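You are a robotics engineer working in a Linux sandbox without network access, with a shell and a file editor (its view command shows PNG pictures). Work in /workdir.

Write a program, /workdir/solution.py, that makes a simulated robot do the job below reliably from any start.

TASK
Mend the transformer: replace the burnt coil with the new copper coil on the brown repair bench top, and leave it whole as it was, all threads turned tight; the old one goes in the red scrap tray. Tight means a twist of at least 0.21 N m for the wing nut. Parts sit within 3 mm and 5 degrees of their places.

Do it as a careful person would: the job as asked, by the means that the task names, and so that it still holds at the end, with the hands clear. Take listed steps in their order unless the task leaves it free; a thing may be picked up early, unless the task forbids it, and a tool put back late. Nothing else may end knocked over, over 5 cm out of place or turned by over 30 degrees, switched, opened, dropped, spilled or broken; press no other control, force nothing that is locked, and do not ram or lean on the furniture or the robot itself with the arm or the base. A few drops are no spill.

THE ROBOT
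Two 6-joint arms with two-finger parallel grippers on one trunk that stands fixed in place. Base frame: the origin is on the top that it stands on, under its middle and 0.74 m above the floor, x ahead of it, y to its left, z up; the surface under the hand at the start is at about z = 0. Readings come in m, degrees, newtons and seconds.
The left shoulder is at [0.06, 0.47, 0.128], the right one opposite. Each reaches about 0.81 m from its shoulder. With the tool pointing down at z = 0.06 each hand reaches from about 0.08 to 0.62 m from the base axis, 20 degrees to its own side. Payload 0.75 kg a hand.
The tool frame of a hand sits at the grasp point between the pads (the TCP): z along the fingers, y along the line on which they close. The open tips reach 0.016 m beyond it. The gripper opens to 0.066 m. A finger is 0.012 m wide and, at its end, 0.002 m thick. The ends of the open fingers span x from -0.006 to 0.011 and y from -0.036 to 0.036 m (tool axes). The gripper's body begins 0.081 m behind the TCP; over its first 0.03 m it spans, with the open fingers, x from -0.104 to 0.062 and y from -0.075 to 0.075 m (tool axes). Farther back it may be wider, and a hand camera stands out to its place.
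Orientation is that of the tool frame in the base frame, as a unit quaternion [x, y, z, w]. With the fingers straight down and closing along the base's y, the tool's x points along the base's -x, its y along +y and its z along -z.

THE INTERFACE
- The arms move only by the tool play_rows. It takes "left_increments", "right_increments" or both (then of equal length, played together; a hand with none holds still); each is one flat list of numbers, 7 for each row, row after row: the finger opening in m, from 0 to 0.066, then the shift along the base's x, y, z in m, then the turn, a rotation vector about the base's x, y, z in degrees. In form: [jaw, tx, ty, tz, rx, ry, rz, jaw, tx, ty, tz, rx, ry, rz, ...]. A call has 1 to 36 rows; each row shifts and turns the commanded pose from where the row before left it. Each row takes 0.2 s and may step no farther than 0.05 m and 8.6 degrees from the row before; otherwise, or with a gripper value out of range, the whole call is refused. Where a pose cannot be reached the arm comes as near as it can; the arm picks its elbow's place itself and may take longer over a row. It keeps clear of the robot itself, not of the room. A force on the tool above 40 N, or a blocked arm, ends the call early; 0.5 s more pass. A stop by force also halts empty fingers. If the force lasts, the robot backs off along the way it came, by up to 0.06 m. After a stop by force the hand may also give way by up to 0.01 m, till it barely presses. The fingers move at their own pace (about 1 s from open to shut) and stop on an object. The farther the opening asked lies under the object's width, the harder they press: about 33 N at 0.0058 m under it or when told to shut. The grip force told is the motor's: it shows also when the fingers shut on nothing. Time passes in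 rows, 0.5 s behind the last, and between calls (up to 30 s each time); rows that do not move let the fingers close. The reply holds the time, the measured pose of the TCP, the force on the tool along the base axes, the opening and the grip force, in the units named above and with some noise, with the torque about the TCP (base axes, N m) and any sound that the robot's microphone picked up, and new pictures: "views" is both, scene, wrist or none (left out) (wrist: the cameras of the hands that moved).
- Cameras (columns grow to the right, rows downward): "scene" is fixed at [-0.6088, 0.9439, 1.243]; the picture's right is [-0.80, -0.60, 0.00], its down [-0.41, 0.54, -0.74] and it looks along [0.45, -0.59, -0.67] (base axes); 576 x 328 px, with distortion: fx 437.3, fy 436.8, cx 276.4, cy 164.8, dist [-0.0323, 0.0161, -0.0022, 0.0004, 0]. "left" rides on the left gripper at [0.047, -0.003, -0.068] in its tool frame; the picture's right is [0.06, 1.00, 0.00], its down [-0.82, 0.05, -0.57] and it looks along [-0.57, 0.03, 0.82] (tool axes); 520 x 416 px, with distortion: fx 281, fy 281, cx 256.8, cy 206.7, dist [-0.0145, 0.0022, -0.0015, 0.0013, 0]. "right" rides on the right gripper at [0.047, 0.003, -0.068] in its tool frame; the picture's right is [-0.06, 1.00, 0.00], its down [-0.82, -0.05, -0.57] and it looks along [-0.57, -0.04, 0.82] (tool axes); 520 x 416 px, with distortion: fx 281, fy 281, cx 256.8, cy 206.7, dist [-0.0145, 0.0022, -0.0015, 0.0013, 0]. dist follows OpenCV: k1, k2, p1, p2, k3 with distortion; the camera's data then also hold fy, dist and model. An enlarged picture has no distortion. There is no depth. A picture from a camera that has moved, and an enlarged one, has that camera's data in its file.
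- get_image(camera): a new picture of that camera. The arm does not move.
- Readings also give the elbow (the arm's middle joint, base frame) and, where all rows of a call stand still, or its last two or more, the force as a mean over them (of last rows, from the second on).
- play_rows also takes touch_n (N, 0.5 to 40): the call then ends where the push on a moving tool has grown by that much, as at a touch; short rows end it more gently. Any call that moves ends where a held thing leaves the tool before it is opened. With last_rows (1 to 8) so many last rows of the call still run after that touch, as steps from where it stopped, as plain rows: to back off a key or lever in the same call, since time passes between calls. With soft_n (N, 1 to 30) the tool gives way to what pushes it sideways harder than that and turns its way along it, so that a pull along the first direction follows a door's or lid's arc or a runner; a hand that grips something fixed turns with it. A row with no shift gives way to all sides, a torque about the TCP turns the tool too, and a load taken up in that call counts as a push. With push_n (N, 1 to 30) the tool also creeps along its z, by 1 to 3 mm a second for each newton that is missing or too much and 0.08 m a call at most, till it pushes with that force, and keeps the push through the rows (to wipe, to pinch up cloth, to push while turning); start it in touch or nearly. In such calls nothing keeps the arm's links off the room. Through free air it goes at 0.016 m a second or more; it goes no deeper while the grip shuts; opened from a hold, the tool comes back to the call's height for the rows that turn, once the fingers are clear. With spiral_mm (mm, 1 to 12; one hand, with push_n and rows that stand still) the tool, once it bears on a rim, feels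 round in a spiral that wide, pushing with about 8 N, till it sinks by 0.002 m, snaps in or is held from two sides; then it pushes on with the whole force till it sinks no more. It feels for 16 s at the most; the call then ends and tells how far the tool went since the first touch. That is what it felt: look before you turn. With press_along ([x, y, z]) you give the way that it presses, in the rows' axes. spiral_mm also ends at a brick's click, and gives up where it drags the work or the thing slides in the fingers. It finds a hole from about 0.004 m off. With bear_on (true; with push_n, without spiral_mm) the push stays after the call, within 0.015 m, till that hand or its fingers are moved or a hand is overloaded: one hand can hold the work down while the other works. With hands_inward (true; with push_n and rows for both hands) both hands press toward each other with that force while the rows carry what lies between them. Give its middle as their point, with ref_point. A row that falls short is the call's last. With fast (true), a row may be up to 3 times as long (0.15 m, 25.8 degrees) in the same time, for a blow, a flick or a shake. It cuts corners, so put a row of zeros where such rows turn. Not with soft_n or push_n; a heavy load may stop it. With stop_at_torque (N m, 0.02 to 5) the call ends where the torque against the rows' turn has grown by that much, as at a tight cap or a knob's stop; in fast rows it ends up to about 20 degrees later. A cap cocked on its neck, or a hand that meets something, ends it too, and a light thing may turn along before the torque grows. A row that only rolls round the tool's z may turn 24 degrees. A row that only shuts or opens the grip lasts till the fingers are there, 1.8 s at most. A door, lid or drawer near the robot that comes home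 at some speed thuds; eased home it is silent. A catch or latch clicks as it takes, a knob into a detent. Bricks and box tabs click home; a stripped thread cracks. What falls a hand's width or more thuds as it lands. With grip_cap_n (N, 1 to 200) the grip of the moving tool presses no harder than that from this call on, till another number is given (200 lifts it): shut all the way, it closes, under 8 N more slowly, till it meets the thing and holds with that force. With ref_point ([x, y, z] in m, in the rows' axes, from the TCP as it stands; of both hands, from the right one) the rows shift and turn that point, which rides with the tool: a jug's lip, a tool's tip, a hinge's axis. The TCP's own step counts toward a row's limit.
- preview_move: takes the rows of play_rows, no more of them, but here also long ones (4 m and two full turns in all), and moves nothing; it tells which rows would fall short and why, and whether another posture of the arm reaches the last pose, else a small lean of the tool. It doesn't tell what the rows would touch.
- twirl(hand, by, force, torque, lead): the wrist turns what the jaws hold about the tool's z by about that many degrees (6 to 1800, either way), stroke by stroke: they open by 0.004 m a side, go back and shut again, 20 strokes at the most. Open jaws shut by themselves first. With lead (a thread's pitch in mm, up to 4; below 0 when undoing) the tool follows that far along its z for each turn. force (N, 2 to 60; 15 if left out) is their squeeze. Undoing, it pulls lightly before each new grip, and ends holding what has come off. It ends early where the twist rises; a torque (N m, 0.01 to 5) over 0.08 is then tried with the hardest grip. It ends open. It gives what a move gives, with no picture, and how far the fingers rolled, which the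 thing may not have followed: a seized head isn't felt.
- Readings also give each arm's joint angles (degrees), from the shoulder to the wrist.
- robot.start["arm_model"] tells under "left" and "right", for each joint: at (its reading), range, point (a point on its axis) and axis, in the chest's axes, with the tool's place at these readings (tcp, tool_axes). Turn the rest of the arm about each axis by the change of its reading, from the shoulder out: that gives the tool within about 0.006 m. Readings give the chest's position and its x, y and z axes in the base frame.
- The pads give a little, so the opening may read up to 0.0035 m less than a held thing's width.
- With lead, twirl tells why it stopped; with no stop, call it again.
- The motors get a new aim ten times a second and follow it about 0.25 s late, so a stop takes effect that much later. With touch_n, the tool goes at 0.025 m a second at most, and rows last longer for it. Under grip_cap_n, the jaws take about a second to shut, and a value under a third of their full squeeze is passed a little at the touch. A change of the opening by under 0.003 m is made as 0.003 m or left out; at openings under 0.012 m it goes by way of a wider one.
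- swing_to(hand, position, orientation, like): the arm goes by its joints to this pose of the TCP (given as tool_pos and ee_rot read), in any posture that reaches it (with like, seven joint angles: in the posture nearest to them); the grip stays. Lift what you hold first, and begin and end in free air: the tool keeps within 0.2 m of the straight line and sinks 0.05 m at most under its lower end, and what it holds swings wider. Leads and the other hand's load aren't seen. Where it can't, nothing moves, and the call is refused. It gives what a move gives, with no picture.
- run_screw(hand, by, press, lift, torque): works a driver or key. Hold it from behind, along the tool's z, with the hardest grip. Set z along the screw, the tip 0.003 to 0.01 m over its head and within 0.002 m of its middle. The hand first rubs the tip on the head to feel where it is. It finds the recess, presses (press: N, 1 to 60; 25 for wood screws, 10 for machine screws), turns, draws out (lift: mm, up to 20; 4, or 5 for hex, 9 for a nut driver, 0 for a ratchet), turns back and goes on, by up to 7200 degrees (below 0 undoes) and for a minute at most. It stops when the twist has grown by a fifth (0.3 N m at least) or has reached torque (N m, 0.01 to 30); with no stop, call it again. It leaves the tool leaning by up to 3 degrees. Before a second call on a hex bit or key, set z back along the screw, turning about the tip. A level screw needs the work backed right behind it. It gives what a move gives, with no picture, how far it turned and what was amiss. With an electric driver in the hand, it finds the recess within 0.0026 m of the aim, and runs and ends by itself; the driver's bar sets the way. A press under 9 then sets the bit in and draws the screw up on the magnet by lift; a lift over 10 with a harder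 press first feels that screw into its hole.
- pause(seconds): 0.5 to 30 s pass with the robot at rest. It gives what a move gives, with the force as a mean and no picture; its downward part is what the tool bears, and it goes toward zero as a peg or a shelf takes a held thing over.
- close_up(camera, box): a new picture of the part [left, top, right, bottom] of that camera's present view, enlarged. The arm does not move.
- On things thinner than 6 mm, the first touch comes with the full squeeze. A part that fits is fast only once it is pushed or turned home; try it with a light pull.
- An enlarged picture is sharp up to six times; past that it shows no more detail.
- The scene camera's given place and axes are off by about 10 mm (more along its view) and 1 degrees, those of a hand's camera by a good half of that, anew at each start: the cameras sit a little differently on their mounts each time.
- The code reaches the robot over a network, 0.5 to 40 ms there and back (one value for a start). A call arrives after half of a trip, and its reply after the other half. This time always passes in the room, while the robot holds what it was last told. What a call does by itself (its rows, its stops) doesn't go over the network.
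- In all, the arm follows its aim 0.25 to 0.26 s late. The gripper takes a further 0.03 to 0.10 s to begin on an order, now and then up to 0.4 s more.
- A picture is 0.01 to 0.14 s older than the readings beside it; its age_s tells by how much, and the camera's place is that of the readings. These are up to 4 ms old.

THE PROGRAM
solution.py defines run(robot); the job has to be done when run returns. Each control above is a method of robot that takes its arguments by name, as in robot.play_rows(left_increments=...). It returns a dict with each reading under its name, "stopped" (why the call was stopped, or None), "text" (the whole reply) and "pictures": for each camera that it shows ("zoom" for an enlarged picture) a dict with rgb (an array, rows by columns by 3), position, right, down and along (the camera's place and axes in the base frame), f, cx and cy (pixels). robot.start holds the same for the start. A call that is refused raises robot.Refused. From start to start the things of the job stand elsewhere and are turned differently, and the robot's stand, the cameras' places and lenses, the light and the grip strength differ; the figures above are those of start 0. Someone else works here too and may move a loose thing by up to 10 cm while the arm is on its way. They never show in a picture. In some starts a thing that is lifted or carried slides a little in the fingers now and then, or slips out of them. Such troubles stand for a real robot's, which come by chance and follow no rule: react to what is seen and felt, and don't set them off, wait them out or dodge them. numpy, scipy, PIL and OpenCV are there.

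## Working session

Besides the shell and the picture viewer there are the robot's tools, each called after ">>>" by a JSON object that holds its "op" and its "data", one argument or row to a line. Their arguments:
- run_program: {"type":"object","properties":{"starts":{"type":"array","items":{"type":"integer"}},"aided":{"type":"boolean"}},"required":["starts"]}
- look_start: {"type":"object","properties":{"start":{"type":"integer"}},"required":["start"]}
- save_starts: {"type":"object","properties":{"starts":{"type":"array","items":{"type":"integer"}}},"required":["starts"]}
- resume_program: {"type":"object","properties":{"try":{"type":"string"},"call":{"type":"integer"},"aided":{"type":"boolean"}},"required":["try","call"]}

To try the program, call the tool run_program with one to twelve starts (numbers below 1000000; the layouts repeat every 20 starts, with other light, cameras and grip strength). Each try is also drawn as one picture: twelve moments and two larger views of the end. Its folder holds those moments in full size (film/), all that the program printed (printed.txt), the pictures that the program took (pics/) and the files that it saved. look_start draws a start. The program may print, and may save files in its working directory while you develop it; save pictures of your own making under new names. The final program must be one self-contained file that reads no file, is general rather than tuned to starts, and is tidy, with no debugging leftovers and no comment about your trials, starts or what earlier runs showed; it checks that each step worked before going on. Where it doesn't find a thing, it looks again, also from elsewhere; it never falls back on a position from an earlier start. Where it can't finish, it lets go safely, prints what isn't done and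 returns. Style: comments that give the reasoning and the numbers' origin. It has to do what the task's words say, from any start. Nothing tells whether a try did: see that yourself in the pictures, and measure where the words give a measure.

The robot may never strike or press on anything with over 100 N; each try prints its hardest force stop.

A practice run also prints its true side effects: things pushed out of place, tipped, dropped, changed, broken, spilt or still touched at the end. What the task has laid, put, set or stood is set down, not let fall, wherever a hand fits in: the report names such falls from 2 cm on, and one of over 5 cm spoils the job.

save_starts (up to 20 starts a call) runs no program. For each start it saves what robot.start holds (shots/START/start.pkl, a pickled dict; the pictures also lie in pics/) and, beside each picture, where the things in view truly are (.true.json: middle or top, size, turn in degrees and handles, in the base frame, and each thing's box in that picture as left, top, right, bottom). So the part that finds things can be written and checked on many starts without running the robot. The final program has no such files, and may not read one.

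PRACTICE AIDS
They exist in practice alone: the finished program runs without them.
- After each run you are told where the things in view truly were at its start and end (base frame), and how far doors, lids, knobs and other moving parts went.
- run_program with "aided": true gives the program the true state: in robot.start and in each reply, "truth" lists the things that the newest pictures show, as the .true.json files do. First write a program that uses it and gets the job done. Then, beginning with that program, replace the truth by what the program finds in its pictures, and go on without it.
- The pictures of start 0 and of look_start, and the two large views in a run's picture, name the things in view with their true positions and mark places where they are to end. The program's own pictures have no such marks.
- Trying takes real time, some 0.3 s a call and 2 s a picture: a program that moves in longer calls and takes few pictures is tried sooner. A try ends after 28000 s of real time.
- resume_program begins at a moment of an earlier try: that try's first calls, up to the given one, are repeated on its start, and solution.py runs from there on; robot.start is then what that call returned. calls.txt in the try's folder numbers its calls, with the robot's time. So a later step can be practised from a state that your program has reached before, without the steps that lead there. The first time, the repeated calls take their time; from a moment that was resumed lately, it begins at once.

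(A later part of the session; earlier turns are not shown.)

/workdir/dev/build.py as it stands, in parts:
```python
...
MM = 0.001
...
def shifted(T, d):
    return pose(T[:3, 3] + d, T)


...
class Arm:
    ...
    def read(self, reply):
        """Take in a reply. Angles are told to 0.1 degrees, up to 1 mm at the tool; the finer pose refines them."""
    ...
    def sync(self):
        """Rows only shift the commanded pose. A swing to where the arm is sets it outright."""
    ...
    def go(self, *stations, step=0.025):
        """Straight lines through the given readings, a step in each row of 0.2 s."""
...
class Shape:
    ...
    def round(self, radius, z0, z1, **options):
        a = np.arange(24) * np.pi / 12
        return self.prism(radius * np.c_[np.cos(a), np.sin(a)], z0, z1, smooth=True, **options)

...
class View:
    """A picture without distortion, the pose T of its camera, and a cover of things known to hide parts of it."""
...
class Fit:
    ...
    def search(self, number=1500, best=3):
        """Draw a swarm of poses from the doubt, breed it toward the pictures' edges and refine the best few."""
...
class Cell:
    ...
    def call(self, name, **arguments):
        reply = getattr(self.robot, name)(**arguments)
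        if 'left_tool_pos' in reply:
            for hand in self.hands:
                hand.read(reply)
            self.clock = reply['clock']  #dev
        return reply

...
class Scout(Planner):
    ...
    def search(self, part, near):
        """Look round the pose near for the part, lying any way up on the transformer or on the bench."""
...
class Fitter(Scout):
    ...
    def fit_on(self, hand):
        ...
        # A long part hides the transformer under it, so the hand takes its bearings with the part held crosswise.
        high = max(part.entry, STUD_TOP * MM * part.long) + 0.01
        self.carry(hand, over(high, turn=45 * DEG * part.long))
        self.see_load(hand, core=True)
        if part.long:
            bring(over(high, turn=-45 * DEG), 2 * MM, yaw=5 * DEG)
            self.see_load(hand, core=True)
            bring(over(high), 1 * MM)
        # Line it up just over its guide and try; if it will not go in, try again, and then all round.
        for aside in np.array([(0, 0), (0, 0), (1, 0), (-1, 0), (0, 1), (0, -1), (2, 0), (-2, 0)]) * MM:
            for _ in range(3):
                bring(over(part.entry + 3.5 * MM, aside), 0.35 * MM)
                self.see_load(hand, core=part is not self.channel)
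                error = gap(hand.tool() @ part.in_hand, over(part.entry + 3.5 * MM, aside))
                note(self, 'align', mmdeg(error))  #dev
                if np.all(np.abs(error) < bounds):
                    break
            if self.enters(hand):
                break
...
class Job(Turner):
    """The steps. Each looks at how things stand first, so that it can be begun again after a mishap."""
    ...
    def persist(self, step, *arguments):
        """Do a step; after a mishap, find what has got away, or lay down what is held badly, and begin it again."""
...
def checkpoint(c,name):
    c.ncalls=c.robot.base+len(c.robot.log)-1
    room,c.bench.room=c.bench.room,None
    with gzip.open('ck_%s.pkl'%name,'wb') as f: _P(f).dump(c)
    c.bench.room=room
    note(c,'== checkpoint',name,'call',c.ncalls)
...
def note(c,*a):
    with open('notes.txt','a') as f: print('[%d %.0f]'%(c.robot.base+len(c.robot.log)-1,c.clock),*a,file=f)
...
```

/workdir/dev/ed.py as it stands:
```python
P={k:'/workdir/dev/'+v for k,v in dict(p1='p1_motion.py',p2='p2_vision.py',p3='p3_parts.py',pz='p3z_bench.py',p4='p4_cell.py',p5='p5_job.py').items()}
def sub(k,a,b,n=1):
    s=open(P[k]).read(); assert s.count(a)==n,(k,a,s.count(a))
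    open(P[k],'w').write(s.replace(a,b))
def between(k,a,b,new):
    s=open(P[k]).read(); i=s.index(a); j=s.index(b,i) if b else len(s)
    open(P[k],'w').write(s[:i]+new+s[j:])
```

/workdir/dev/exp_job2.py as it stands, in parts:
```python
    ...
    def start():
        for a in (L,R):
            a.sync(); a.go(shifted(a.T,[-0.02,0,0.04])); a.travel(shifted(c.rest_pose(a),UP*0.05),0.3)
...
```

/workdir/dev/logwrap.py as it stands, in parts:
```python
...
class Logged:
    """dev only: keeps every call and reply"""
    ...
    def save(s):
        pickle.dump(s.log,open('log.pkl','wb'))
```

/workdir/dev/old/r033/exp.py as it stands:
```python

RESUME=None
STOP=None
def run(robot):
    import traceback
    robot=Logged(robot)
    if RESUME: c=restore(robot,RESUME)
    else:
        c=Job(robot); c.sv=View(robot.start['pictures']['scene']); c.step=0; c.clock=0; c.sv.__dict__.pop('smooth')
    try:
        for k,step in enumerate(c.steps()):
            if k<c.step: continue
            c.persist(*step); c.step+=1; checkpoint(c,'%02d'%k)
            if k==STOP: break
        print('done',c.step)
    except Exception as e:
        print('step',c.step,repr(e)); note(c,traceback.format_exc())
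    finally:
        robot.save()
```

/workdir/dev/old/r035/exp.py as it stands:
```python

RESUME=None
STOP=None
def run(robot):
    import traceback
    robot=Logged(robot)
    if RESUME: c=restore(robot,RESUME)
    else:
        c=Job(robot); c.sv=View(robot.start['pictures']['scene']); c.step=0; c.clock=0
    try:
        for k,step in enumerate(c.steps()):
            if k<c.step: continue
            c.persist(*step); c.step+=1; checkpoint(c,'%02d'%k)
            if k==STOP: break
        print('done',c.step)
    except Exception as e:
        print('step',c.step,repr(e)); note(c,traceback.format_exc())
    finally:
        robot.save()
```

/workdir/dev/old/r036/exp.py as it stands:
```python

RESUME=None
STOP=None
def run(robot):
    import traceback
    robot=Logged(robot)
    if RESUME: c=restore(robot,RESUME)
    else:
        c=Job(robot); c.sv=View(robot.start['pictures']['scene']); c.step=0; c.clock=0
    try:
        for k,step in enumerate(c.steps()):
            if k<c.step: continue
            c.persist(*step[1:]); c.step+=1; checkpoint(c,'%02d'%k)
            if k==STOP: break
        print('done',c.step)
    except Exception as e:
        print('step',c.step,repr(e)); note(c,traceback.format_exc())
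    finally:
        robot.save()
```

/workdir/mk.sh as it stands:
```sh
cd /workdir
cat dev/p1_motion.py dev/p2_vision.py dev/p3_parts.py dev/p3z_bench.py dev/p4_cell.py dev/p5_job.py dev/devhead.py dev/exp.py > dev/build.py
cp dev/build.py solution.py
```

View /tmp/m.png

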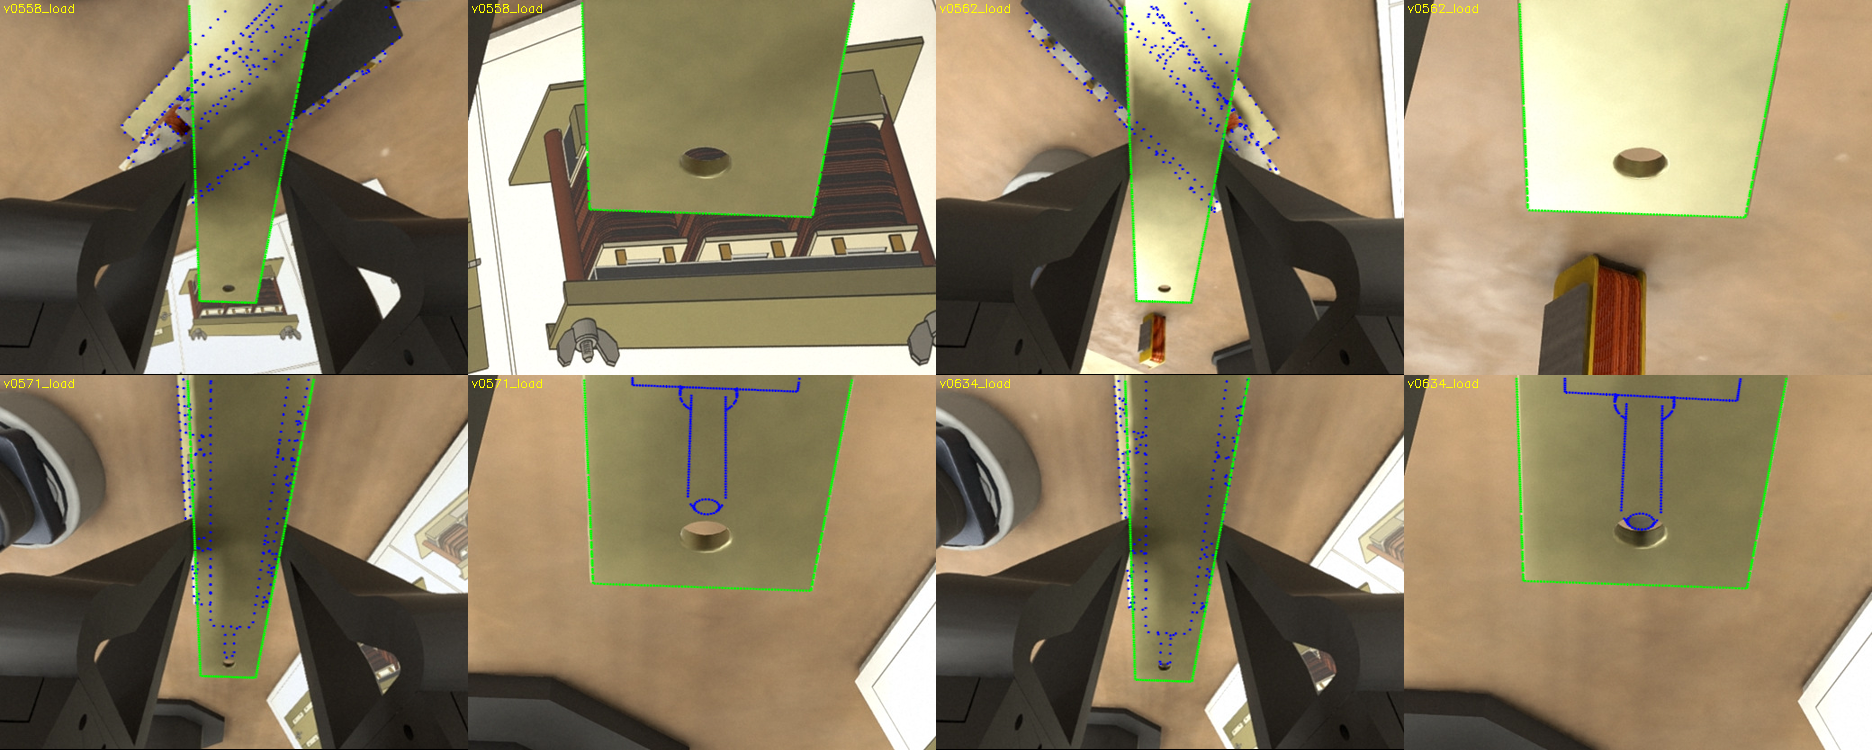

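```bash
cd /workdir; cat > /tmp/st.py <<'E'
import glob,re,sys,numpy as np
num=lambda s:[float(x) for x in re.findall(r'-?\d+\.?\d*(?:e-?\d+)?',s)]
for want in ('clamp channel','laminated bar'):
  print(want); rows=[]
  for f in sorted(sum((glob.glob('runs/%s_start*/notes.txt'%r) for r in sys.argv[1:]),[])):
    part=None
    for l in open(f):
        m=re.search(r'\] plan (.*?) #\d+ \S+ (left|right).*twist (-?\d+)',l)
        if m: part,side,tw=m.groups(); loads=[]; n=0
        if part!=want: continue
        if ' load ' in l: loads.append(num(l.split('in hand')[1]))
        if 'entered' in l: n+=1
        if 'rests' in l and len(loads)>3:
            r=num(l.split('rests')[1]); L=np.array(loads)
            print('%-14s %-5s tw%4s tries %d rests x%5.1f y%5.1f z%5.1f | x:'%(f[5:-10],side,tw,n,*r[:3]),' '.join('%5.1f'%x for x in L[:4,0]),'| z:',' '.join('%5.1f'%x for x in L[:4,2]),'| pitch',' '.join('%5.1f'%x for x in L[:4,4]))
E
python3 /tmp/st.py 047 050
```

```text
clamp channel
047_start1     left  tw -25 tries 1 rests x  0.8 y -0.5 z -0.2 | x:   0.6   1.9   2.0   2.7 | z:  -0.8  -1.3  -1.3  -1.0 | pitch   0.4   0.4   0.4   0.7
047_start1     left  tw -25 tries 1 rests x -0.2 y  0.3 z -0.6 | x:  -0.3   1.4   1.4   1.8 | z:  -0.8  -1.5  -1.4  -1.0 | pitch   0.7   0.8   0.8   1.1
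047_start1     left  tw -24 tries 1 rests x -0.2 y -0.8 z -0.3 | x:   0.7   2.1   1.8   2.8 | z:   0.5  -0.1  -0.0   0.2 | pitch   0.1   0.1   0.1   0.5
047_start1     left  tw -25 tries 1 rests x -0.5 y  0.1 z -0.3 | x:   1.4   2.6   2.6   3.3 | z:  -0.1  -0.7  -0.8  -0.4 | pitch   0.6   0.6   0.5   1.0
047_start1     left  tw -24 tries 1 rests x -0.2 y -0.9 z -0.4 | x:   0.2   1.7   1.7   2.0 | z:  -0.2  -0.8  -0.8  -0.5 | pitch   0.5   0.5   0.5   0.8
047_start1     left  tw -24 tries 1 rests x -0.3 y -0.2 z -0.5 | x:   1.1   2.2   2.0   3.0 | z:  -1.4  -2.0  -1.9  -1.7 | pitch   0.1   0.0   0.1   0.5
047_start12    left  tw -24 tries 1 rests x  0.2 y -1.5 z -0.6 | x:   0.7   1.8   1.6   1.9 | z:  -0.3  -0.8  -0.9  -0.8 | pitch   0.5   0.4   0.3   0.5
047_start12    left  tw -24 tries 1 rests x  0.1 y -1.4 z -0.7 | x:   0.8   1.9   1.9   2.0 | z:  -0.6  -1.1  -1.1  -1.0 | pitch   0.2   0.3   0.3   0.4
047_start12    left  tw -25 tries 1 rests x  0.1 y -0.5 z -0.6 | x:   0.9   1.8   1.0   2.1 | z:  -0.2  -0.8  -0.5  -0.8 | pitch   0.2   0.0  -0.0   0.2
047_start12    left  tw -25 tries 1 rests x -0.0 y -0.4 z -0.6 | x:   0.4   1.3   1.3   1.6 | z:  -1.1  -1.7  -1.7  -1.6 | pitch   0.8   0.6   0.6   0.8
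047_start12    left  tw -25 tries 1 rests x -0.3 y -0.6 z -1.2 | x:   0.7   1.9   1.8   1.9 | z:  -1.4  -1.9  -1.9  -1.9 | pitch   0.6   0.6   0.6   0.6
047_start12    left  tw -25 tries 1 rests x  0.1 y -0.9 z -0.9 | x:   0.3   1.1   0.4   1.5 | z:  -0.6  -1.2  -0.9  -1.1 | pitch   0.5   0.3   0.3   0.5
047_start15    right tw  -0 tries 1 rests x  0.5 y  0.3 z -0.2 | x:   0.5   1.0   0.6   1.1 | z:  -1.5  -2.1  -1.8  -1.8 | pitch   0.8   0.7   0.7   0.9
047_start15    right tw   0 tries 1 rests x  0.7 y  1.5 z -0.6 | x:   0.7   1.3   1.2   0.9 | z:  -0.4  -0.9  -0.9  -1.2 | pitch   0.6   0.4   0.4   0.2
047_start15    right tw   0 tries 1 rests x  0.3 y  1.5 z -1.0 | x:   1.6   1.8   1.8   2.0 | z:  -0.4  -1.2  -1.2  -0.9 | pitch   0.1  -0.3  -0.3  -0.1
047_start15    right tw   0 tries 1 rests x  0.1 y  0.3 z -0.3 | x:   1.1   1.6   1.2   1.7 | z:  -0.3  -0.8  -0.7  -0.6 | pitch   0.1  -0.1  -0.1   0.1
047_start15    right tw   0 tries 1 rests x -0.0 y  1.2 z -0.4 | x:   1.3   2.0   2.0   1.8 | z:  -0.1  -0.6  -0.6  -0.6 | pitch  -0.1  -0.1  -0.1  -0.2
047_start15    right tw  -0 tries 1 rests x  0.5 y -0.3 z -0.8 | x:   1.6   1.9   1.9   2.3 | z:  -0.2  -0.9  -0.9  -0.4 | pitch   0.7   0.4   0.4   0.8
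047_start17    right tw   0 tries 1 rests x  0.8 y -0.1 z -0.1 | x:   0.4   0.4  -0.5   0.0 | z:  -1.5  -1.8  -2.0  -2.1 | pitch   0.3   0.1  -0.3  -0.2
047_start17    right tw  -0 tries 1 rests x -0.0 y  0.5 z -0.0 | x:  -0.3  -0.3  -0.5  -0.7 | z:  -0.8  -1.0  -1.2  -1.4 | pitch   0.3   0.1  -0.0  -0.2
047_start17    right tw  -0 tries 1 rests x  0.9 y  1.2 z -1.1 | x:   0.8   0.8   0.8   0.5 | z:  -0.1   6.8   6.8   6.5 | pitch  -0.2  -0.1  -0.1  -0.3
047_start17    right tw  -0 tries 1 rests x  0.4 y  1.3 z -0.2 | x:   0.6   0.5  -0.5   0.1 | z:   0.0  -0.3  -0.5  -0.6 | pitch   0.4   0.1  -0.3  -0.2
047_start17    right tw   1 tries 1 rests x  0.3 y -0.3 z -0.2 | x:  -0.3  -0.4  -0.6  -0.8 | z:  -1.1  -1.4  -1.5  -1.7 | pitch   0.2   0.0  -0.1  -0.2
047_start17    right tw  -0 tries 1 rests x  0.1 y  0.9 z -0.2 | x:   0.2   0.1   0.1  -0.2 | z:   0.0  -0.2  -0.2  -0.6 | pitch   0.3   0.2   0.1  -0.1
047_start4     right tw   1 tries 1 rests x -0.5 y  0.8 z -0.4 | x:  -0.0   0.5   0.5   0.5 | z:   0.6   2.6   2.6   2.7 | pitch   0.0  -0.1  -0.1  -0.0
047_start4     right tw   0 tries 1 rests x  0.2 y  1.6 z -0.7 | x:   0.4   0.5   0.4   1.1 | z:  -0.4  -1.1  -1.1  -0.4 | pitch   0.3  -0.1  -0.2   0.4
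047_start4     right tw  -0 tries 1 rests x  0.3 y  1.5 z  0.1 | x:  -0.1   0.3  -0.1   0.5 | z:  -0.5  -0.9  -0.8  -0.6 | pitch   0.3   0.2   0.1   0.5
047_start4     right tw   0 tries 1 rests x  0.1 y  0.2 z  0.0 | x:  -0.2   0.2   0.2   0.4 | z:  -1.0  -1.3  -1.3  -1.0 | pitch   0.7   0.6   0.6   0.8
047_start4     right tw  -0 tries 1 rests x -0.3 y -0.2 z -0.6 | x:  -0.3  -0.3  -0.3   0.3 | z:  -0.3  -1.1  -1.1  -0.4 | pitch   0.5   0.1   0.1   0.7
047_start4     right tw  -1 tries 1 rests x  0.0 y  0.1 z -0.0 | x:  -0.3   0.1  -0.3   0.3 | z:   0.9   0.5   0.7   0.8 | pitch  -0.5  -0.7  -0.7  -0.4
047_start9     right tw  25 tries 1 rests x -0.1 y -0.2 z -0.4 | x:  -0.2  -0.5  -0.5  -0.5 | z:   0.9   0.5   0.6   0.7 | pitch  -0.0  -0.4  -0.3  -0.3
047_start9     right tw  24 tries 1 rests x  0.5 y  0.2 z  0.0 | x:   0.2   0.1  -0.1   0.1 | z:   0.9   0.7   0.8   0.7 | pitch  -0.0  -0.2  -0.2  -0.2
047_start9     right tw  24 tries 1 rests x -0.1 y  0.3 z -0.5 | x:   0.5   0.3   0.4   0.3 | z:   1.1   0.8   0.9   0.8 | pitch   0.1  -0.1  -0.1  -0.1
047_start9     right tw  25 tries 1 rests x -0.3 y  0.2 z -1.0 | x:  -0.1  -0.4  -0.4  -0.3 | z:  -0.5  -0.9  -0.9  -0.6 | pitch  -0.0  -0.3  -0.4  -0.2
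047_start9     right tw  24 tries 1 rests x  0.1 y -0.8 z -0.2 | x:  -0.0  -0.2  -0.4  -0.2 | z:  -0.2  -0.5  -0.4  -0.4 | pitch  -0.2  -0.4  -0.5  -0.4
047_start9     right tw  54 tries 1 rests x  0.0 y  1.2 z -0.3 | x:  -1.7  -0.8  -0.7  -0.8 | z:  -0.3  -0.4  -0.3  -0.4 | pitch  -0.0   0.2   0.2   0.2
050_start103   right tw -49 tries 1 rests x  0.8 y -0.2 z -0.5 | x:  -0.0   1.8   0.8   1.7 | z:   0.1  -0.4  -0.3  -0.4 | pitch   0.4   0.7   0.4   0.6
050_start104   right tw   0 tries 1 rests x  1.0 y  1.1 z -0.2 | x:  -2.6  -0.6  -0.8  -0.5 | z:  -0.8  -1.5  -1.6  -1.5 | pitch   0.1   0.3   0.2   0.3
050_start106   left  tw   0 tries 7 rests x  0.2 y -2.8 z -1.2 | x:  -1.0   1.9  -2.1  -1.9 | z:  -1.0  -1.6  -0.8  -1.2 | pitch  -0.0   0.6  -0.2  -0.4
050_start109   right tw  25 tries 1 rests x  0.3 y  0.2 z -0.3 | x:  -1.3   0.6   0.8   0.7 | z:   0.0  -0.4  -0.4  -0.7 | pitch  -0.6  -0.2  -0.2  -0.3
050_start110   right tw   0 tries 1 rests x -0.5 y -0.8 z -0.6 | x:  -0.5   0.5   1.2   1.8 | z:  -0.3  -0.7  -0.9  -0.5 | pitch   0.2   0.3   0.4   0.8
050_start111   right tw  -0 tries 1 rests x  0.7 y  0.4 z -1.0 | x:  -0.3  -0.9   0.0   0.5 | z:  -1.1  -1.4  -1.4  -1.1 | pitch   0.3  -0.1   0.1   0.5
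050_start112   left  tw -24 tries 1 rests x -0.7 y -1.3 z -0.4 | x:  -0.4   1.0  -1.9  -0.2 | z:  -0.6  -1.7  -0.5  -1.7 | pitch   0.3   0.0  -0.2  -0.3
laminated bar
050_start103   right tw -25 tries 1 rests x  1.4 y  0.6 z -0.7 | x:  -0.1   0.2  -0.1  -0.2 | z:  -0.4  -0.6  -0.4  -0.4 | pitch  -0.4  -0.4  -0.4  -0.4
050_start104   right tw  49 tries 1 rests x  1.7 y  2.1 z -0.8 | x:   3.3   2.3   2.9   3.1 | z:  -2.1  -2.2  -2.4  -2.3 | pitch   1.3   0.7   0.8   1.0
050_start106   left  tw   0 tries 1 rests x  0.7 y -1.1 z -0.8 | x:  -1.7  -1.7  -0.9  -1.9 | z:  -0.3  -0.2  -0.4  -0.3 | pitch  -0.5  -0.5  -0.2  -0.6
050_start109   right tw  25 tries 1 rests x -0.5 y  2.1 z -0.9 | x:  -0.3  -0.7  -0.1  -0.3 | z:  -0.7  -0.7  -0.7  -0.7 | pitch  -0.5  -0.7  -0.4  -0.5
050_start110   right tw -24 tries 1 rests x -0.6 y  1.5 z -0.7 | x:  -0.7  -0.2  -0.6  -0.7 | z:  -0.2  -0.1  -0.0  -0.1 | pitch  -1.1  -0.8  -1.0  -1.1
050_start111   right tw -25 tries 1 rests x  0.5 y  1.6 z  0.5 | x:  -0.5  -0.1  -0.4  -0.3 | z:   0.4   0.3   3.1   3.1 | pitch  -0.6  -0.5  -0.6  -0.6
050_start112   left  tw   1 tries 1 rests x  0.3 y -0.1 z -0.8 | x:  -1.2  -0.4   0.1  -0.3 | z:  -1.7  -1.9  -1.9  -1.9 | pitch  -0.5  -0.3  -0.1  -0.3
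```

```bash
cd /workdir/dev; cat > /tmp/e1.py <<'EOF'
from ed import *
sub('p5','''        # Line it up just over its guide and try; if it will not go in, try again, and then all round.
        for aside in np.array([(0, 0), (0, 0), (1, 0), (-1, 0), (0, 1), (0, -1), (2, 0), (-2, 0)]) * MM:
''','''        # Line it up just over its guide and try; if it will not go in, try all round. The channel's end is
        # seen at so low an angle that its place along its length is the least sure, so it gets longer steps.
        steps = np.array([2 if part is self.channel else 1, 1]) * MM
        for aside in steps * [(0, 0), (1, 0), (-1, 0), (0, 0), (2, 0), (-2, 0), (0, 1), (0, -1)]:
''')
sub('p5','''        for hand in self.hands:
            hand.sync()
            hand.go(shifted(hand.T, [-0.02, 0, 0.04]))
''','''        # Nothing is known yet of what stands beside the fingers, so they go straight up before anything else.
        for hand in self.hands:
            hand.sync()
            hand.go(shifted(hand.T, [0, 0, 0.03]), shifted(hand.T, [-0.02, 0, 0.04]), step=0.015)
''')
EOF
PYTHONPATH=. python3 /tmp/e1.py; cd ..
cat > dev/exp_plain.py <<'EOF'

def run(robot):
    import traceback
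    robot=Logged(robot)
    c=Job(robot); c.sv=View(robot.start['pictures']['scene']); c.step=0; c.clock=0
    try:
        for k,step in enumerate(c.steps()):
            c.persist(*step[1:]); c.step+=1; checkpoint(c,'%02d'%k)
        print('done',c.step)
    except Exception as e:
        print('step',c.step,repr(e)); note(c,traceback.format_exc())
    finally:
        robot.save()
EOF
cat > dev/sum.py <<'EOF'
import glob,re,sys,numpy as np
num=lambda s:[float(x) for x in re.findall(r'-?\d+\.?\d*(?:e-?\d+)?',s)]
for f in sorted(sum((glob.glob('/workdir/runs/%s_start*/notes.txt'%r) for r in sys.argv[1:]),[])):
    t=open(f).read(); L=t.splitlines()
    tries=[];n=0
    for l in L:
        n+='entered' in l
        if 'rests' in l: tries.append(n); n=0
    tq=[re.sub(r'\s+',' ',m).split()[-2:] for m in re.findall(r'wrench -?\d+ \[([^\]]*)\]',t)][2:]
    print(f.split('/')[3],'tries',tries,'plans',[round(num(m)[0]) for m in re.findall(r' plan .*? #\d+ (\S+)',t)],'tq',' '.join('/'.join(x) for x in tq),'gauge',re.findall(r'gauge \S+ \S+ (\S+)',t)[-1:])
    for l in L:
        if re.search('MISHAP|GRIP|ENDED|STOPPED|ASTRAY|NO PLAN|LOCATED|Error',l): print('    ',l[:150])
EOF
python3 dev/sum.py 050; cp dev/exp_plain.py dev/exp.py; sh mk.sh
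```

```text
050_start103 tries [1, 1, 1, 1, 1] plans [2, 2, 0, 0, 2, 1, 2, 2] tq 0.44/0.52 0.47/0.48 0.41/0.48 gauge ['-0.03']
050_start104 tries [1, 1, 1, 1, 1] plans [2, 3, 4, 0, 2, 2, 2, 2] tq 0.46/0.49 0.43/0.51 0.43/0.48 gauge ['-0.02']
050_start106 tries [1, 1, 15, 1, 1] plans [2, 2, 0, 0, 2, 1, 1, 2, 2] tq 0.48/0.47 0.47/0.52 0.39/0.49 gauge ['-0.09']
     [648 837] MISHAP Crooked install ['']
050_start109 tries [1, 1, 1, 1, 1] plans [1, 3, 3, 0, 2, 1, 2, 2] tq 0.48/0.49 0.43/0.53 0.41/0.44 gauge ['-0.04']
050_start110 tries [1, 1, 1, 1, 1] plans [2, 3, 1, 1, 2, 1, 2, 2] tq 0.46/0.52 0.48/0.53 0.44/0.45 gauge ['-0.01']
050_start111 tries [1, 1, 1, 1, 1] plans [2, 3, 0, 0, 2, 1, 2, 2] tq 0.47/0.48 0.5/0.49 0.39/0.45 gauge ['-0.05']
050_start112 tries [1, 1, 1, 1, 1] plans [2, 2, 0, 4, 2, 1, 2, 2] tq 0.47/0.47 0.47/0.49 0.43/0.45 gauge ['0.03']
```

>>> {"op": "run_program", "data": {
  "starts": [124,113,114,115,116,117,118,119]
}}

```text
start 124: the program ran to its end; ended at 1228 s after 896 calls; force stops 0; side effects: none; picture: runs/051_start124/film.png
truly, at the start (base frame, m): copper coil middle [0.105, -0.035, 0.056], turned -90.0 degrees; copper coil middle [0.122, -0.266, 0.03], turned 55.0 degrees; copper coil middle [0.105, -0.145, 0.056], turned -90.0 degrees; clamp channel middle [0.105, -0.09, 0.093], turned -90.0 degrees; wing nut middle [0.105, -0.004, 0.107], turned -90.0 degrees; wing nut middle [0.105, -0.176, 0.107], turned -90.0 degrees; burnt coil middle [0.105, -0.09, 0.056], turned -90.0 degrees; red scrap tray top [0.135, 0.185, 0.004], turned -90.0 degrees; leaflet middle [0.305, -0.274, 0.133], turned -100.0 degrees; transformer core middle [0.105, -0.09, 0.057], turned -90.0 degrees
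truly, at the end (base frame, m): copper coil middle [0.105, -0.035, 0.056], turned -90.0 degrees; copper coil middle [0.105, -0.09, 0.056], turned -90.0 degrees; copper coil middle [0.105, -0.145, 0.056], turned -90.0 degrees; laminated bar middle [0.106, -0.089, 0.088], turned -90.0 degrees; clamp channel middle [0.105, -0.09, 0.093], turned -90.0 degrees; wing nut middle [0.105, -0.004, 0.107], turned 21.0 degrees; wing nut middle [0.105, -0.176, 0.107], turned 53.0 degrees; burnt coil middle [0.135, 0.185, 0.034], turned -75.0 degrees; red scrap tray top [0.135, 0.185, 0.004], turned -90.0 degrees; leaflet middle [0.305, -0.274, 0.133], turned -100.0 degrees; red scrap tray middle [0.135, 0.185, 0.015], turned -90.0 degrees; transformer core middle [0.105, -0.09, 0.057], turned -90.0 degrees; yellow wound tooth middle [-0.165, -0.35, 0.034], turned -84.0 degrees
done 16

start 113: the program ran to its end; ended at 1198 s after 862 calls; force stops 0; side effects: none; picture: runs/051_start113/film.png
truly, at the start (base frame, m): copper coil middle [0.155, 0.015, 0.056], turned -90.0 degrees; copper coil middle [0.08, -0.201, 0.03], turned -7.0 degrees; copper coil middle [0.155, -0.095, 0.056], turned -90.0 degrees; clamp channel middle [0.155, -0.04, 0.093], turned -90.0 degrees; wing nut middle [0.155, 0.046, 0.107], turned -90.0 degrees; wing nut middle [0.155, -0.126, 0.107], turned -90.0 degrees; burnt coil middle [0.155, -0.04, 0.056], turned -90.0 degrees; red scrap tray top [0.185, 0.235, 0.004], turned -90.0 degrees; leaflet middle [0.398, -0.097, 0.133], turned -96.0 degrees; red scrap tray middle [0.185, 0.235, 0.015], turned -90.0 degrees; transformer core middle [0.155, -0.04, 0.057], turned -90.0 degrees
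truly, at the end (base frame, m): copper coil middle [0.155, 0.015, 0.056], turned -90.0 degrees; copper coil middle [0.156, -0.04, 0.056], turned -90.0 degrees; copper coil middle [0.155, -0.095, 0.056], turned -90.0 degrees; clamp channel middle [0.155, -0.041, 0.093], turned -90.0 degrees; wing nut middle [0.155, 0.046, 0.107], turned -142.0 degrees; wing nut middle [0.155, -0.126, 0.107], turned 38.0 degrees; burnt coil middle [0.182, 0.237, 0.034], turned -61.0 degrees; red scrap tray top [0.185, 0.235, 0.004], turned -90.0 degrees; red scrap tray middle [0.185, 0.235, 0.015], turned -90.0 degrees; transformer core middle [0.155, -0.04, 0.057], turned -90.0 degrees; yellow wound tooth middle [-0.115, -0.3, 0.034], turned -84.0 degrees; leaflet middle [0.398, -0.097, 0.133], turned -96.0 degrees
done 16

start 114: the program ran to its end; ended at 1248 s after 946 calls; force stops 0; side effects: none; picture: runs/051_start114/film.png
truly, at the start (base frame, m): copper coil middle [0.255, 0.015, 0.056], turned -90.0 degrees; copper coil middle [0.195, -0.374, 0.03], turned -38.0 degrees; copper coil middle [0.255, -0.095, 0.056], turned -90.0 degrees; clamp channel middle [0.255, -0.04, 0.093], turned -90.0 degrees; wing nut middle [0.255, 0.046, 0.107], turned -90.0 degrees; wing nut middle [0.255, -0.126, 0.107], turned -90.0 degrees; burnt coil middle [0.255, -0.04, 0.056], turned -90.0 degrees; red scrap tray top [0.285, 0.235, 0.004], turned -90.0 degrees; leaflet middle [0.453, -0.175, 0.133], turned -90.0 degrees; transformer core middle [0.255, -0.04, 0.057], turned -90.0 degrees; red scrap tray middle [0.285, 0.235, 0.015], turned -90.0 degrees; yellow wound tooth middle [-0.015, -0.3, 0.034], turned -84.0 degrees
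truly, at the end (base frame, m): copper coil middle [0.255, 0.015, 0.056], turned -90.0 degrees; copper coil middle [0.255, -0.04, 0.056], turned 89.0 degrees; copper coil middle [0.255, -0.095, 0.056], turned -90.0 degrees; clamp channel middle [0.255, -0.041, 0.093], turned -90.0 degrees; wing nut middle [0.255, 0.046, 0.107], turned -145.0 degrees; wing nut middle [0.255, -0.126, 0.107], turned 34.0 degrees; burnt coil middle [0.29, 0.237, 0.034], turned -46.0 degrees; red scrap tray top [0.285, 0.235, 0.004], turned -90.0 degrees; yellow wound tooth middle [-0.015, -0.3, 0.034], turned -84.0 degrees; red scrap tray middle [0.285, 0.235, 0.015], turned -90.0 degrees; transformer core middle [0.255, -0.04, 0.057], turned -90.0 degrees; leaflet middle [0.453, -0.175, 0.133], turned -90.0 degrees
done 16

start 115: the program ran to its end; ended at 1238 s after 885 calls; force stops 0; side effects: none; picture: runs/051_start115/film.png
truly, at the start (base frame, m): copper coil middle [0.105, 0.015, 0.056], turned -90.0 degrees; copper coil middle [0.103, -0.25, 0.03], turned -10.0 degrees; copper coil middle [0.105, -0.095, 0.056], turned -90.0 degrees; clamp channel middle [0.105, -0.04, 0.093], turned -90.0 degrees; wing nut middle [0.105, 0.046, 0.107], turned -90.0 degrees; wing nut middle [0.105, -0.126, 0.107], turned -90.0 degrees; burnt coil middle [0.105, -0.04, 0.056], turned -90.0 degrees; red scrap tray top [0.135, 0.235, 0.004], turned -90.0 degrees; leaflet middle [0.357, -0.127, 0.133], turned -92.0 degrees; transformer core middle [0.105, -0.04, 0.057], turned -90.0 degrees; red scrap tray middle [0.135, 0.235, 0.015], turned -90.0 degrees
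truly, at the end (base frame, m): copper coil middle [0.105, 0.015, 0.056], turned -90.0 degrees; copper coil middle [0.105, -0.04, 0.056], turned 90.0 degrees; copper coil middle [0.105, -0.095, 0.056], turned -90.0 degrees; clamp channel middle [0.105, -0.041, 0.093], turned -90.0 degrees; wing nut middle [0.105, 0.046, 0.107], turned 28.0 degrees; wing nut middle [0.105, -0.126, 0.107], turned 53.0 degrees; burnt coil middle [0.135, 0.238, 0.034], turned -72.0 degrees; red scrap tray top [0.135, 0.235, 0.004], turned -90.0 degrees; red scrap tray middle [0.135, 0.235, 0.015], turned -90.0 degrees; leaflet middle [0.357, -0.127, 0.133], turned -92.0 degrees; transformer core middle [0.105, -0.04, 0.057], turned -90.0 degrees
done 16

start 116: the program ran to its end; ended at 1252 s after 914 calls; force stops 0; side effects: none; picture: runs/051_start116/film.png
truly, at the start (base frame, m): copper coil middle [0.105, -0.035, 0.056], turned -90.0 degrees; copper coil middle [0.004, -0.237, 0.03], turned -86.0 degrees; copper coil middle [0.105, -0.145, 0.056], turned -90.0 degrees; clamp channel middle [0.105, -0.09, 0.093], turned -90.0 degrees; wing nut middle [0.105, -0.004, 0.107], turned -90.0 degrees; wing nut middle [0.105, -0.176, 0.107], turned -90.0 degrees; burnt coil middle [0.105, -0.09, 0.056], turned -90.0 degrees; red scrap tray top [0.135, 0.185, 0.004], turned -90.0 degrees; leaflet middle [0.307, -0.207, 0.133], turned -95.0 degrees; transformer core middle [0.105, -0.09, 0.057], turned -90.0 degrees
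truly, at the end (base frame, m): copper coil middle [0.105, -0.035, 0.056], turned -90.0 degrees; copper coil middle [0.105, -0.09, 0.056], turned -90.0 degrees; copper coil middle [0.105, -0.145, 0.056], turned -90.0 degrees; laminated bar middle [0.105, -0.09, 0.088], turned -90.0 degrees; clamp channel middle [0.105, -0.091, 0.093], turned -90.0 degrees; wing nut middle [0.105, -0.004, 0.107], turned 28.0 degrees; wing nut middle [0.105, -0.176, 0.107], turned 60.0 degrees; burnt coil middle [0.136, 0.184, 0.034], turned -75.0 degrees; red scrap tray top [0.135, 0.185, 0.004], turned -90.0 degrees; leaflet middle [0.307, -0.207, 0.133], turned -95.0 degrees; red scrap tray middle [0.135, 0.185, 0.015], turned -90.0 degrees; transformer core middle [0.105, -0.09, 0.057], turned -90.0 degrees
done 16

start 117: the program ran to its end; ended at 1193 s after 869 calls; force stops 0; side effects: none; picture: runs/051_start117/film.png
truly, at the start (base frame, m): copper coil middle [0.205, 0.015, 0.056], turned -90.0 degrees; copper coil middle [0.189, -0.233, 0.03], turned -156.0 degrees; copper coil middle [0.205, -0.095, 0.056], turned -90.0 degrees; laminated bar middle [0.205, -0.04, 0.088], turned -90.0 degrees; clamp channel middle [0.205, -0.04, 0.093], turned -90.0 degrees; wing nut middle [0.205, 0.046, 0.107], turned -90.0 degrees; wing nut middle [0.205, -0.126, 0.107], turned -90.0 degrees; burnt coil middle [0.205, -0.04, 0.056], turned -90.0 degrees; red scrap tray top [0.235, 0.235, 0.004], turned -90.0 degrees; leaflet middle [0.466, 0.028, 0.133], turned -99.0 degrees; transformer core middle [0.205, -0.04, 0.057], turned -90.0 degrees; red scrap tray middle [0.235, 0.235, 0.015], turned -90.0 degrees
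truly, at the end (base frame, m): copper coil middle [0.205, 0.015, 0.056], turned -90.0 degrees; copper coil middle [0.205, -0.04, 0.056], turned -90.0 degrees; copper coil middle [0.205, -0.095, 0.056], turned -90.0 degrees; laminated bar middle [0.205, -0.04, 0.088], turned -90.0 degrees; clamp channel middle [0.205, -0.04, 0.093], turned -90.0 degrees; wing nut middle [0.205, 0.046, 0.107], turned -162.0 degrees; wing nut middle [0.205, -0.126, 0.107], turned 30.0 degrees; burnt coil middle [0.236, 0.237, 0.034], turned -53.0 degrees; red scrap tray top [0.235, 0.235, 0.004], turned -90.0 degrees; red scrap tray middle [0.235, 0.235, 0.015], turned -90.0 degrees; transformer core middle [0.205, -0.04, 0.057], turned -90.0 degrees; leaflet middle [0.466, 0.028, 0.133], turned -99.0 degrees
done 16

start 118: the program ran to its end; ended at 1177 s after 853 calls; force stops 0; side effects: none; picture: runs/051_start118/film.png
truly, at the start (base frame, m): copper coil middle [0.205, -0.035, 0.056], turned -90.0 degrees; copper coil middle [-0.026, -0.24, 0.03], turned 18.0 degrees; copper coil middle [0.205, -0.145, 0.056], turned -90.0 degrees; laminated bar middle [0.205, -0.09, 0.088], turned -90.0 degrees; clamp channel middle [0.205, -0.09, 0.093], turned -90.0 degrees; wing nut middle [0.205, -0.004, 0.107], turned -90.0 degrees; wing nut middle [0.205, -0.176, 0.107], turned -90.0 degrees; burnt coil middle [0.205, -0.09, 0.056], turned -90.0 degrees; red scrap tray top [0.235, 0.185, 0.004], turned -90.0 degrees; transformer core middle [0.205, -0.09, 0.057], turned -90.0 degrees; leaflet middle [0.468, -0.118, 0.133], turned -96.0 degrees; red scrap tray middle [0.235, 0.185, 0.015], turned -90.0 degrees
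truly, at the end (base frame, m): copper coil middle [0.205, -0.035, 0.056], turned -90.0 degrees; copper coil middle [0.205, -0.09, 0.056], turned -90.0 degrees; copper coil middle [0.205, -0.145, 0.056], turned -90.0 degrees; clamp channel middle [0.205, -0.091, 0.093], turned -90.0 degrees; wing nut middle [0.205, -0.004, 0.107], turned 3.0 degrees; wing nut middle [0.205, -0.176, 0.107], turned 52.0 degrees; burnt coil middle [0.234, 0.187, 0.034], turned -58.0 degrees; red scrap tray top [0.235, 0.185, 0.004], turned -90.0 degrees; red scrap tray middle [0.235, 0.185, 0.015], turned -90.0 degrees; transformer core middle [0.205, -0.09, 0.057], turned -90.0 degrees; yellow wound tooth middle [-0.065, -0.35, 0.034], turned -84.0 degrees; leaflet middle [0.468, -0.118, 0.133], turned -96.0 degrees
done 16

start 119: the program ran to its end; ended at 1202 s after 855 calls; force stops 0; side effects: none; picture: runs/051_start119/film.png
truly, at the start (base frame, m): copper coil middle [0.105, 0.015, 0.056], turned -90.0 degrees; copper coil middle [0.04, -0.221, 0.03], turned -54.0 degrees; copper coil middle [0.105, -0.095, 0.056], turned -90.0 degrees; laminated bar middle [0.105, -0.04, 0.088], turned -90.0 degrees; clamp channel middle [0.105, -0.04, 0.093], turned -90.0 degrees; wing nut middle [0.105, 0.046, 0.107], turned -90.0 degrees; wing nut middle [0.105, -0.126, 0.107], turned -90.0 degrees; burnt coil middle [0.105, -0.04, 0.056], turned -90.0 degrees; red scrap tray top [0.135, 0.235, 0.004], turned -90.0 degrees; leaflet middle [0.276, -0.168, 0.133], turned -93.0 degrees; transformer core middle [0.105, -0.04, 0.057], turned -90.0 degrees; red scrap tray middle [0.135, 0.235, 0.015], turned -90.0 degrees
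truly, at the end (base frame, m): copper coil middle [0.105, 0.015, 0.056], turned -90.0 degrees; copper coil middle [0.105, -0.04, 0.056], turned -90.0 degrees; copper coil middle [0.105, -0.095, 0.056], turned -90.0 degrees; laminated bar middle [0.105, -0.04, 0.088], turned -90.0 degrees; clamp channel middle [0.105, -0.039, 0.093], turned -90.0 degrees; wing nut middle [0.105, 0.046, 0.107], turned -145.0 degrees; wing nut middle [0.105, -0.126, 0.107], turned 31.0 degrees; burnt coil middle [0.132, 0.238, 0.034], turned -72.0 degrees; red scrap tray top [0.135, 0.235, 0.004], turned -90.0 degrees; leaflet middle [0.276, -0.168, 0.133], turned -93.0 degrees; red scrap tray middle [0.135, 0.235, 0.015], turned -90.0 degrees; transformer core middle [0.105, -0.04, 0.057], turned -90.0 degrees; yellow wound tooth middle [-0.165, -0.3, 0.034], turned -84.0 degrees
done 16
```

```bash
cd /workdir; python3 dev/sum.py 051 | cut -c1-220 | head -80; cat dev/final.py; ls dev dev/old
```

```text
051_start113 tries [1, 1, 1, 1, 1] plans [2, 3, 1, 0, 2, 1, 2, 2] tq 0.48/0.48 0.47/0.47 0.43/0.43 gauge ['-0.07']
051_start114 tries [1, 1, 1, 1, 1] plans [2, 2, 2, 17, 0, 2, 1, 2, 2] tq 0.49/0.52 0.49/0.48 0.42/0.44 gauge ['0.03']
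     [460 630] MISHAP Crooked install ['']
051_start115 tries [1, 1, 1, 1, 1] plans [2, 3, 1, 0, 18, 0, 2, 1, 2, 2] tq 0.51/0.49 0.46/0.49 0.5/0.6 gauge ['-0.10']
     [426 627] MISHAP Missing install ['new coil']
     [435 645] LOCATED new coil False [  87.97 -323.82    1.73    0.1     0.68  169.31] was [  96.35 -250.96    0.      0.      0.    169.89]
     [448 667] MISHAP Crooked install ['']
051_start116 tries [1, 1, 1, 1, 1] plans [2, 7, 4, 0, 2, 1, 2, 17, 2] tq 0.5/0.57 0.48/0.5 0.41/0.47 gauge ['-0.06']
     [542 760] MISHAP Missing screw_on ['right wing nut']
     [567 796] LOCATED right wing nut False [-109.49 -111.88   -4.69   -0.37    0.83  120.14] was [-103.46 -175.66   -1.     -0.9     0.73  120.18]
051_start117 tries [1, 1, 1, 1, 1] plans [2, 2, 1, 0, 0, 2, 1, 2, 2] tq 0.48/0.46 0.45/0.51 0.41/0.43 gauge ['-0.04']
     [431 619] MISHAP Missing install ['new coil']
     [440 636] LOCATED new coil False [ 145.64 -183.33    0.84   -0.27   -0.15   26.58] was [ 187.04 -236.63    0.      0.      0.     24.19]
051_start118 tries [1, 1, 1, 1, 1] plans [2, 3, 6, 0, 2, 1, 2, 2] tq 0.46/0.49 0.49/0.54 0.48/0.37 gauge ['-0.00']
051_start119 tries [1, 1, 1, 1, 1] plans [2, 4, 0, 0, 3, 3, 1, 2, 2] tq 0.5/0.45 0.47/0.52 0.42/0.42 gauge ['-0.05']
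     [450 660] MISHAP Missing install ['laminated bar']
     [459 675] LOCATED laminated bar False [-156.33  149.65   -5.88   -6.28    4.72 -116.73] was [ -94.67  164.5    -3.54    0.34   -0.19 -116.42]
051_start124 tries [1, 1, 1, 1, 1] plans [2, 3, 4, 0, 18, 1, 2, 2, 2, 2] tq 0.45/0.51 0.5/0.45 0.44/0.48 gauge ['-0.04']
     [440 629] ENDED stopped in row 5 (right hand): the held thing left the tool; the commanded pose is now the measured one
     [441 630] GRIP 0.0428 0.1
     [441 630] MISHAP Missing install ['new coil']
     [450 644] LOCATED new coil False [  86.11 -224.16   24.08   35.85   88.48  -33.66] was [ 127.66 -262.29   90.1     0.02   -0.34   54.93]
     [464 681] MISHAP Crooked install ['']
import re
src=''.join(open('/workdir/dev/'+f).read() for f in 'p1_motion.py p2_vision.py p3_parts.py p3z_bench.py p4_cell.py p5_job.py'.split())
src=''.join(l for l in src.splitlines(True) if not l.rstrip().endswith('#dev'))
open('/workdir/solution.py','w').write(src)
dev:
__pycache__
a1.py
a2.py
a3.py
b1.py
b2.py
b3.py
b4.py
b5.py
b6.py
b7.py
b8.py
build.py
c1.py
c2.py
c3.py
c4.py
c5.py
c6.py
c7.py
devhead.py
ed.py
exp.py
exp_align.py
exp_drop.py
exp_job.py
exp_job2.py
exp_plain.py
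exp_slip.py
exp_watch.py
final.py
kin0.py
kin1.py
kin2.py
kin3.py
lg.py
lint.py
logwrap.py
model0.py
old
p1_motion.py
p2_vision.py
p3_parts.py
p3z_bench.py
p4_cell.py
p5_job.py
prof.py
s1.py
sum.py
sv.py
t1.pkl
t1.py
t10.py
t2.py
t3.py
t4.py
t5.py
t6.py
t7.py
t8.py
t9.py
util.py

dev/old:
p1_motion.py
p2_vision.py
p3_parts.py
p4_cell.py
p5_job.py
r033
r035
r036
r040
r042
r045
r048
r049
sol_032.py
```

```bash
cd /workdir; python3 dev/final.py; python3 dev/lint.py | head -20; wc solution.py; md5sum solution.py; mkdir -p dev/old/r052; cp dev/p*.py solution.py dev/old/r052/; grep -n "open(\|pickle\|truth\|#dev\|note(" solution.py | head
```

```text
undefined x top
undefined y top
unused turn dip
unused mask nudge
unused cut cost
unused R cost
unused x rounded
unused y rounded
unused radius rounded
unused z coil_shape
unused step grid
unused half hand_points
unused arc route
unused low route
unused hand best_way
unused grip best_way
unused goal grip_options
unused spread find_core
unused azimuth circle
unused radius circle
  2283  15009 112399 solution.py
1f369f2afb90d0e81ec9143d626ca4e4  solution.py
```

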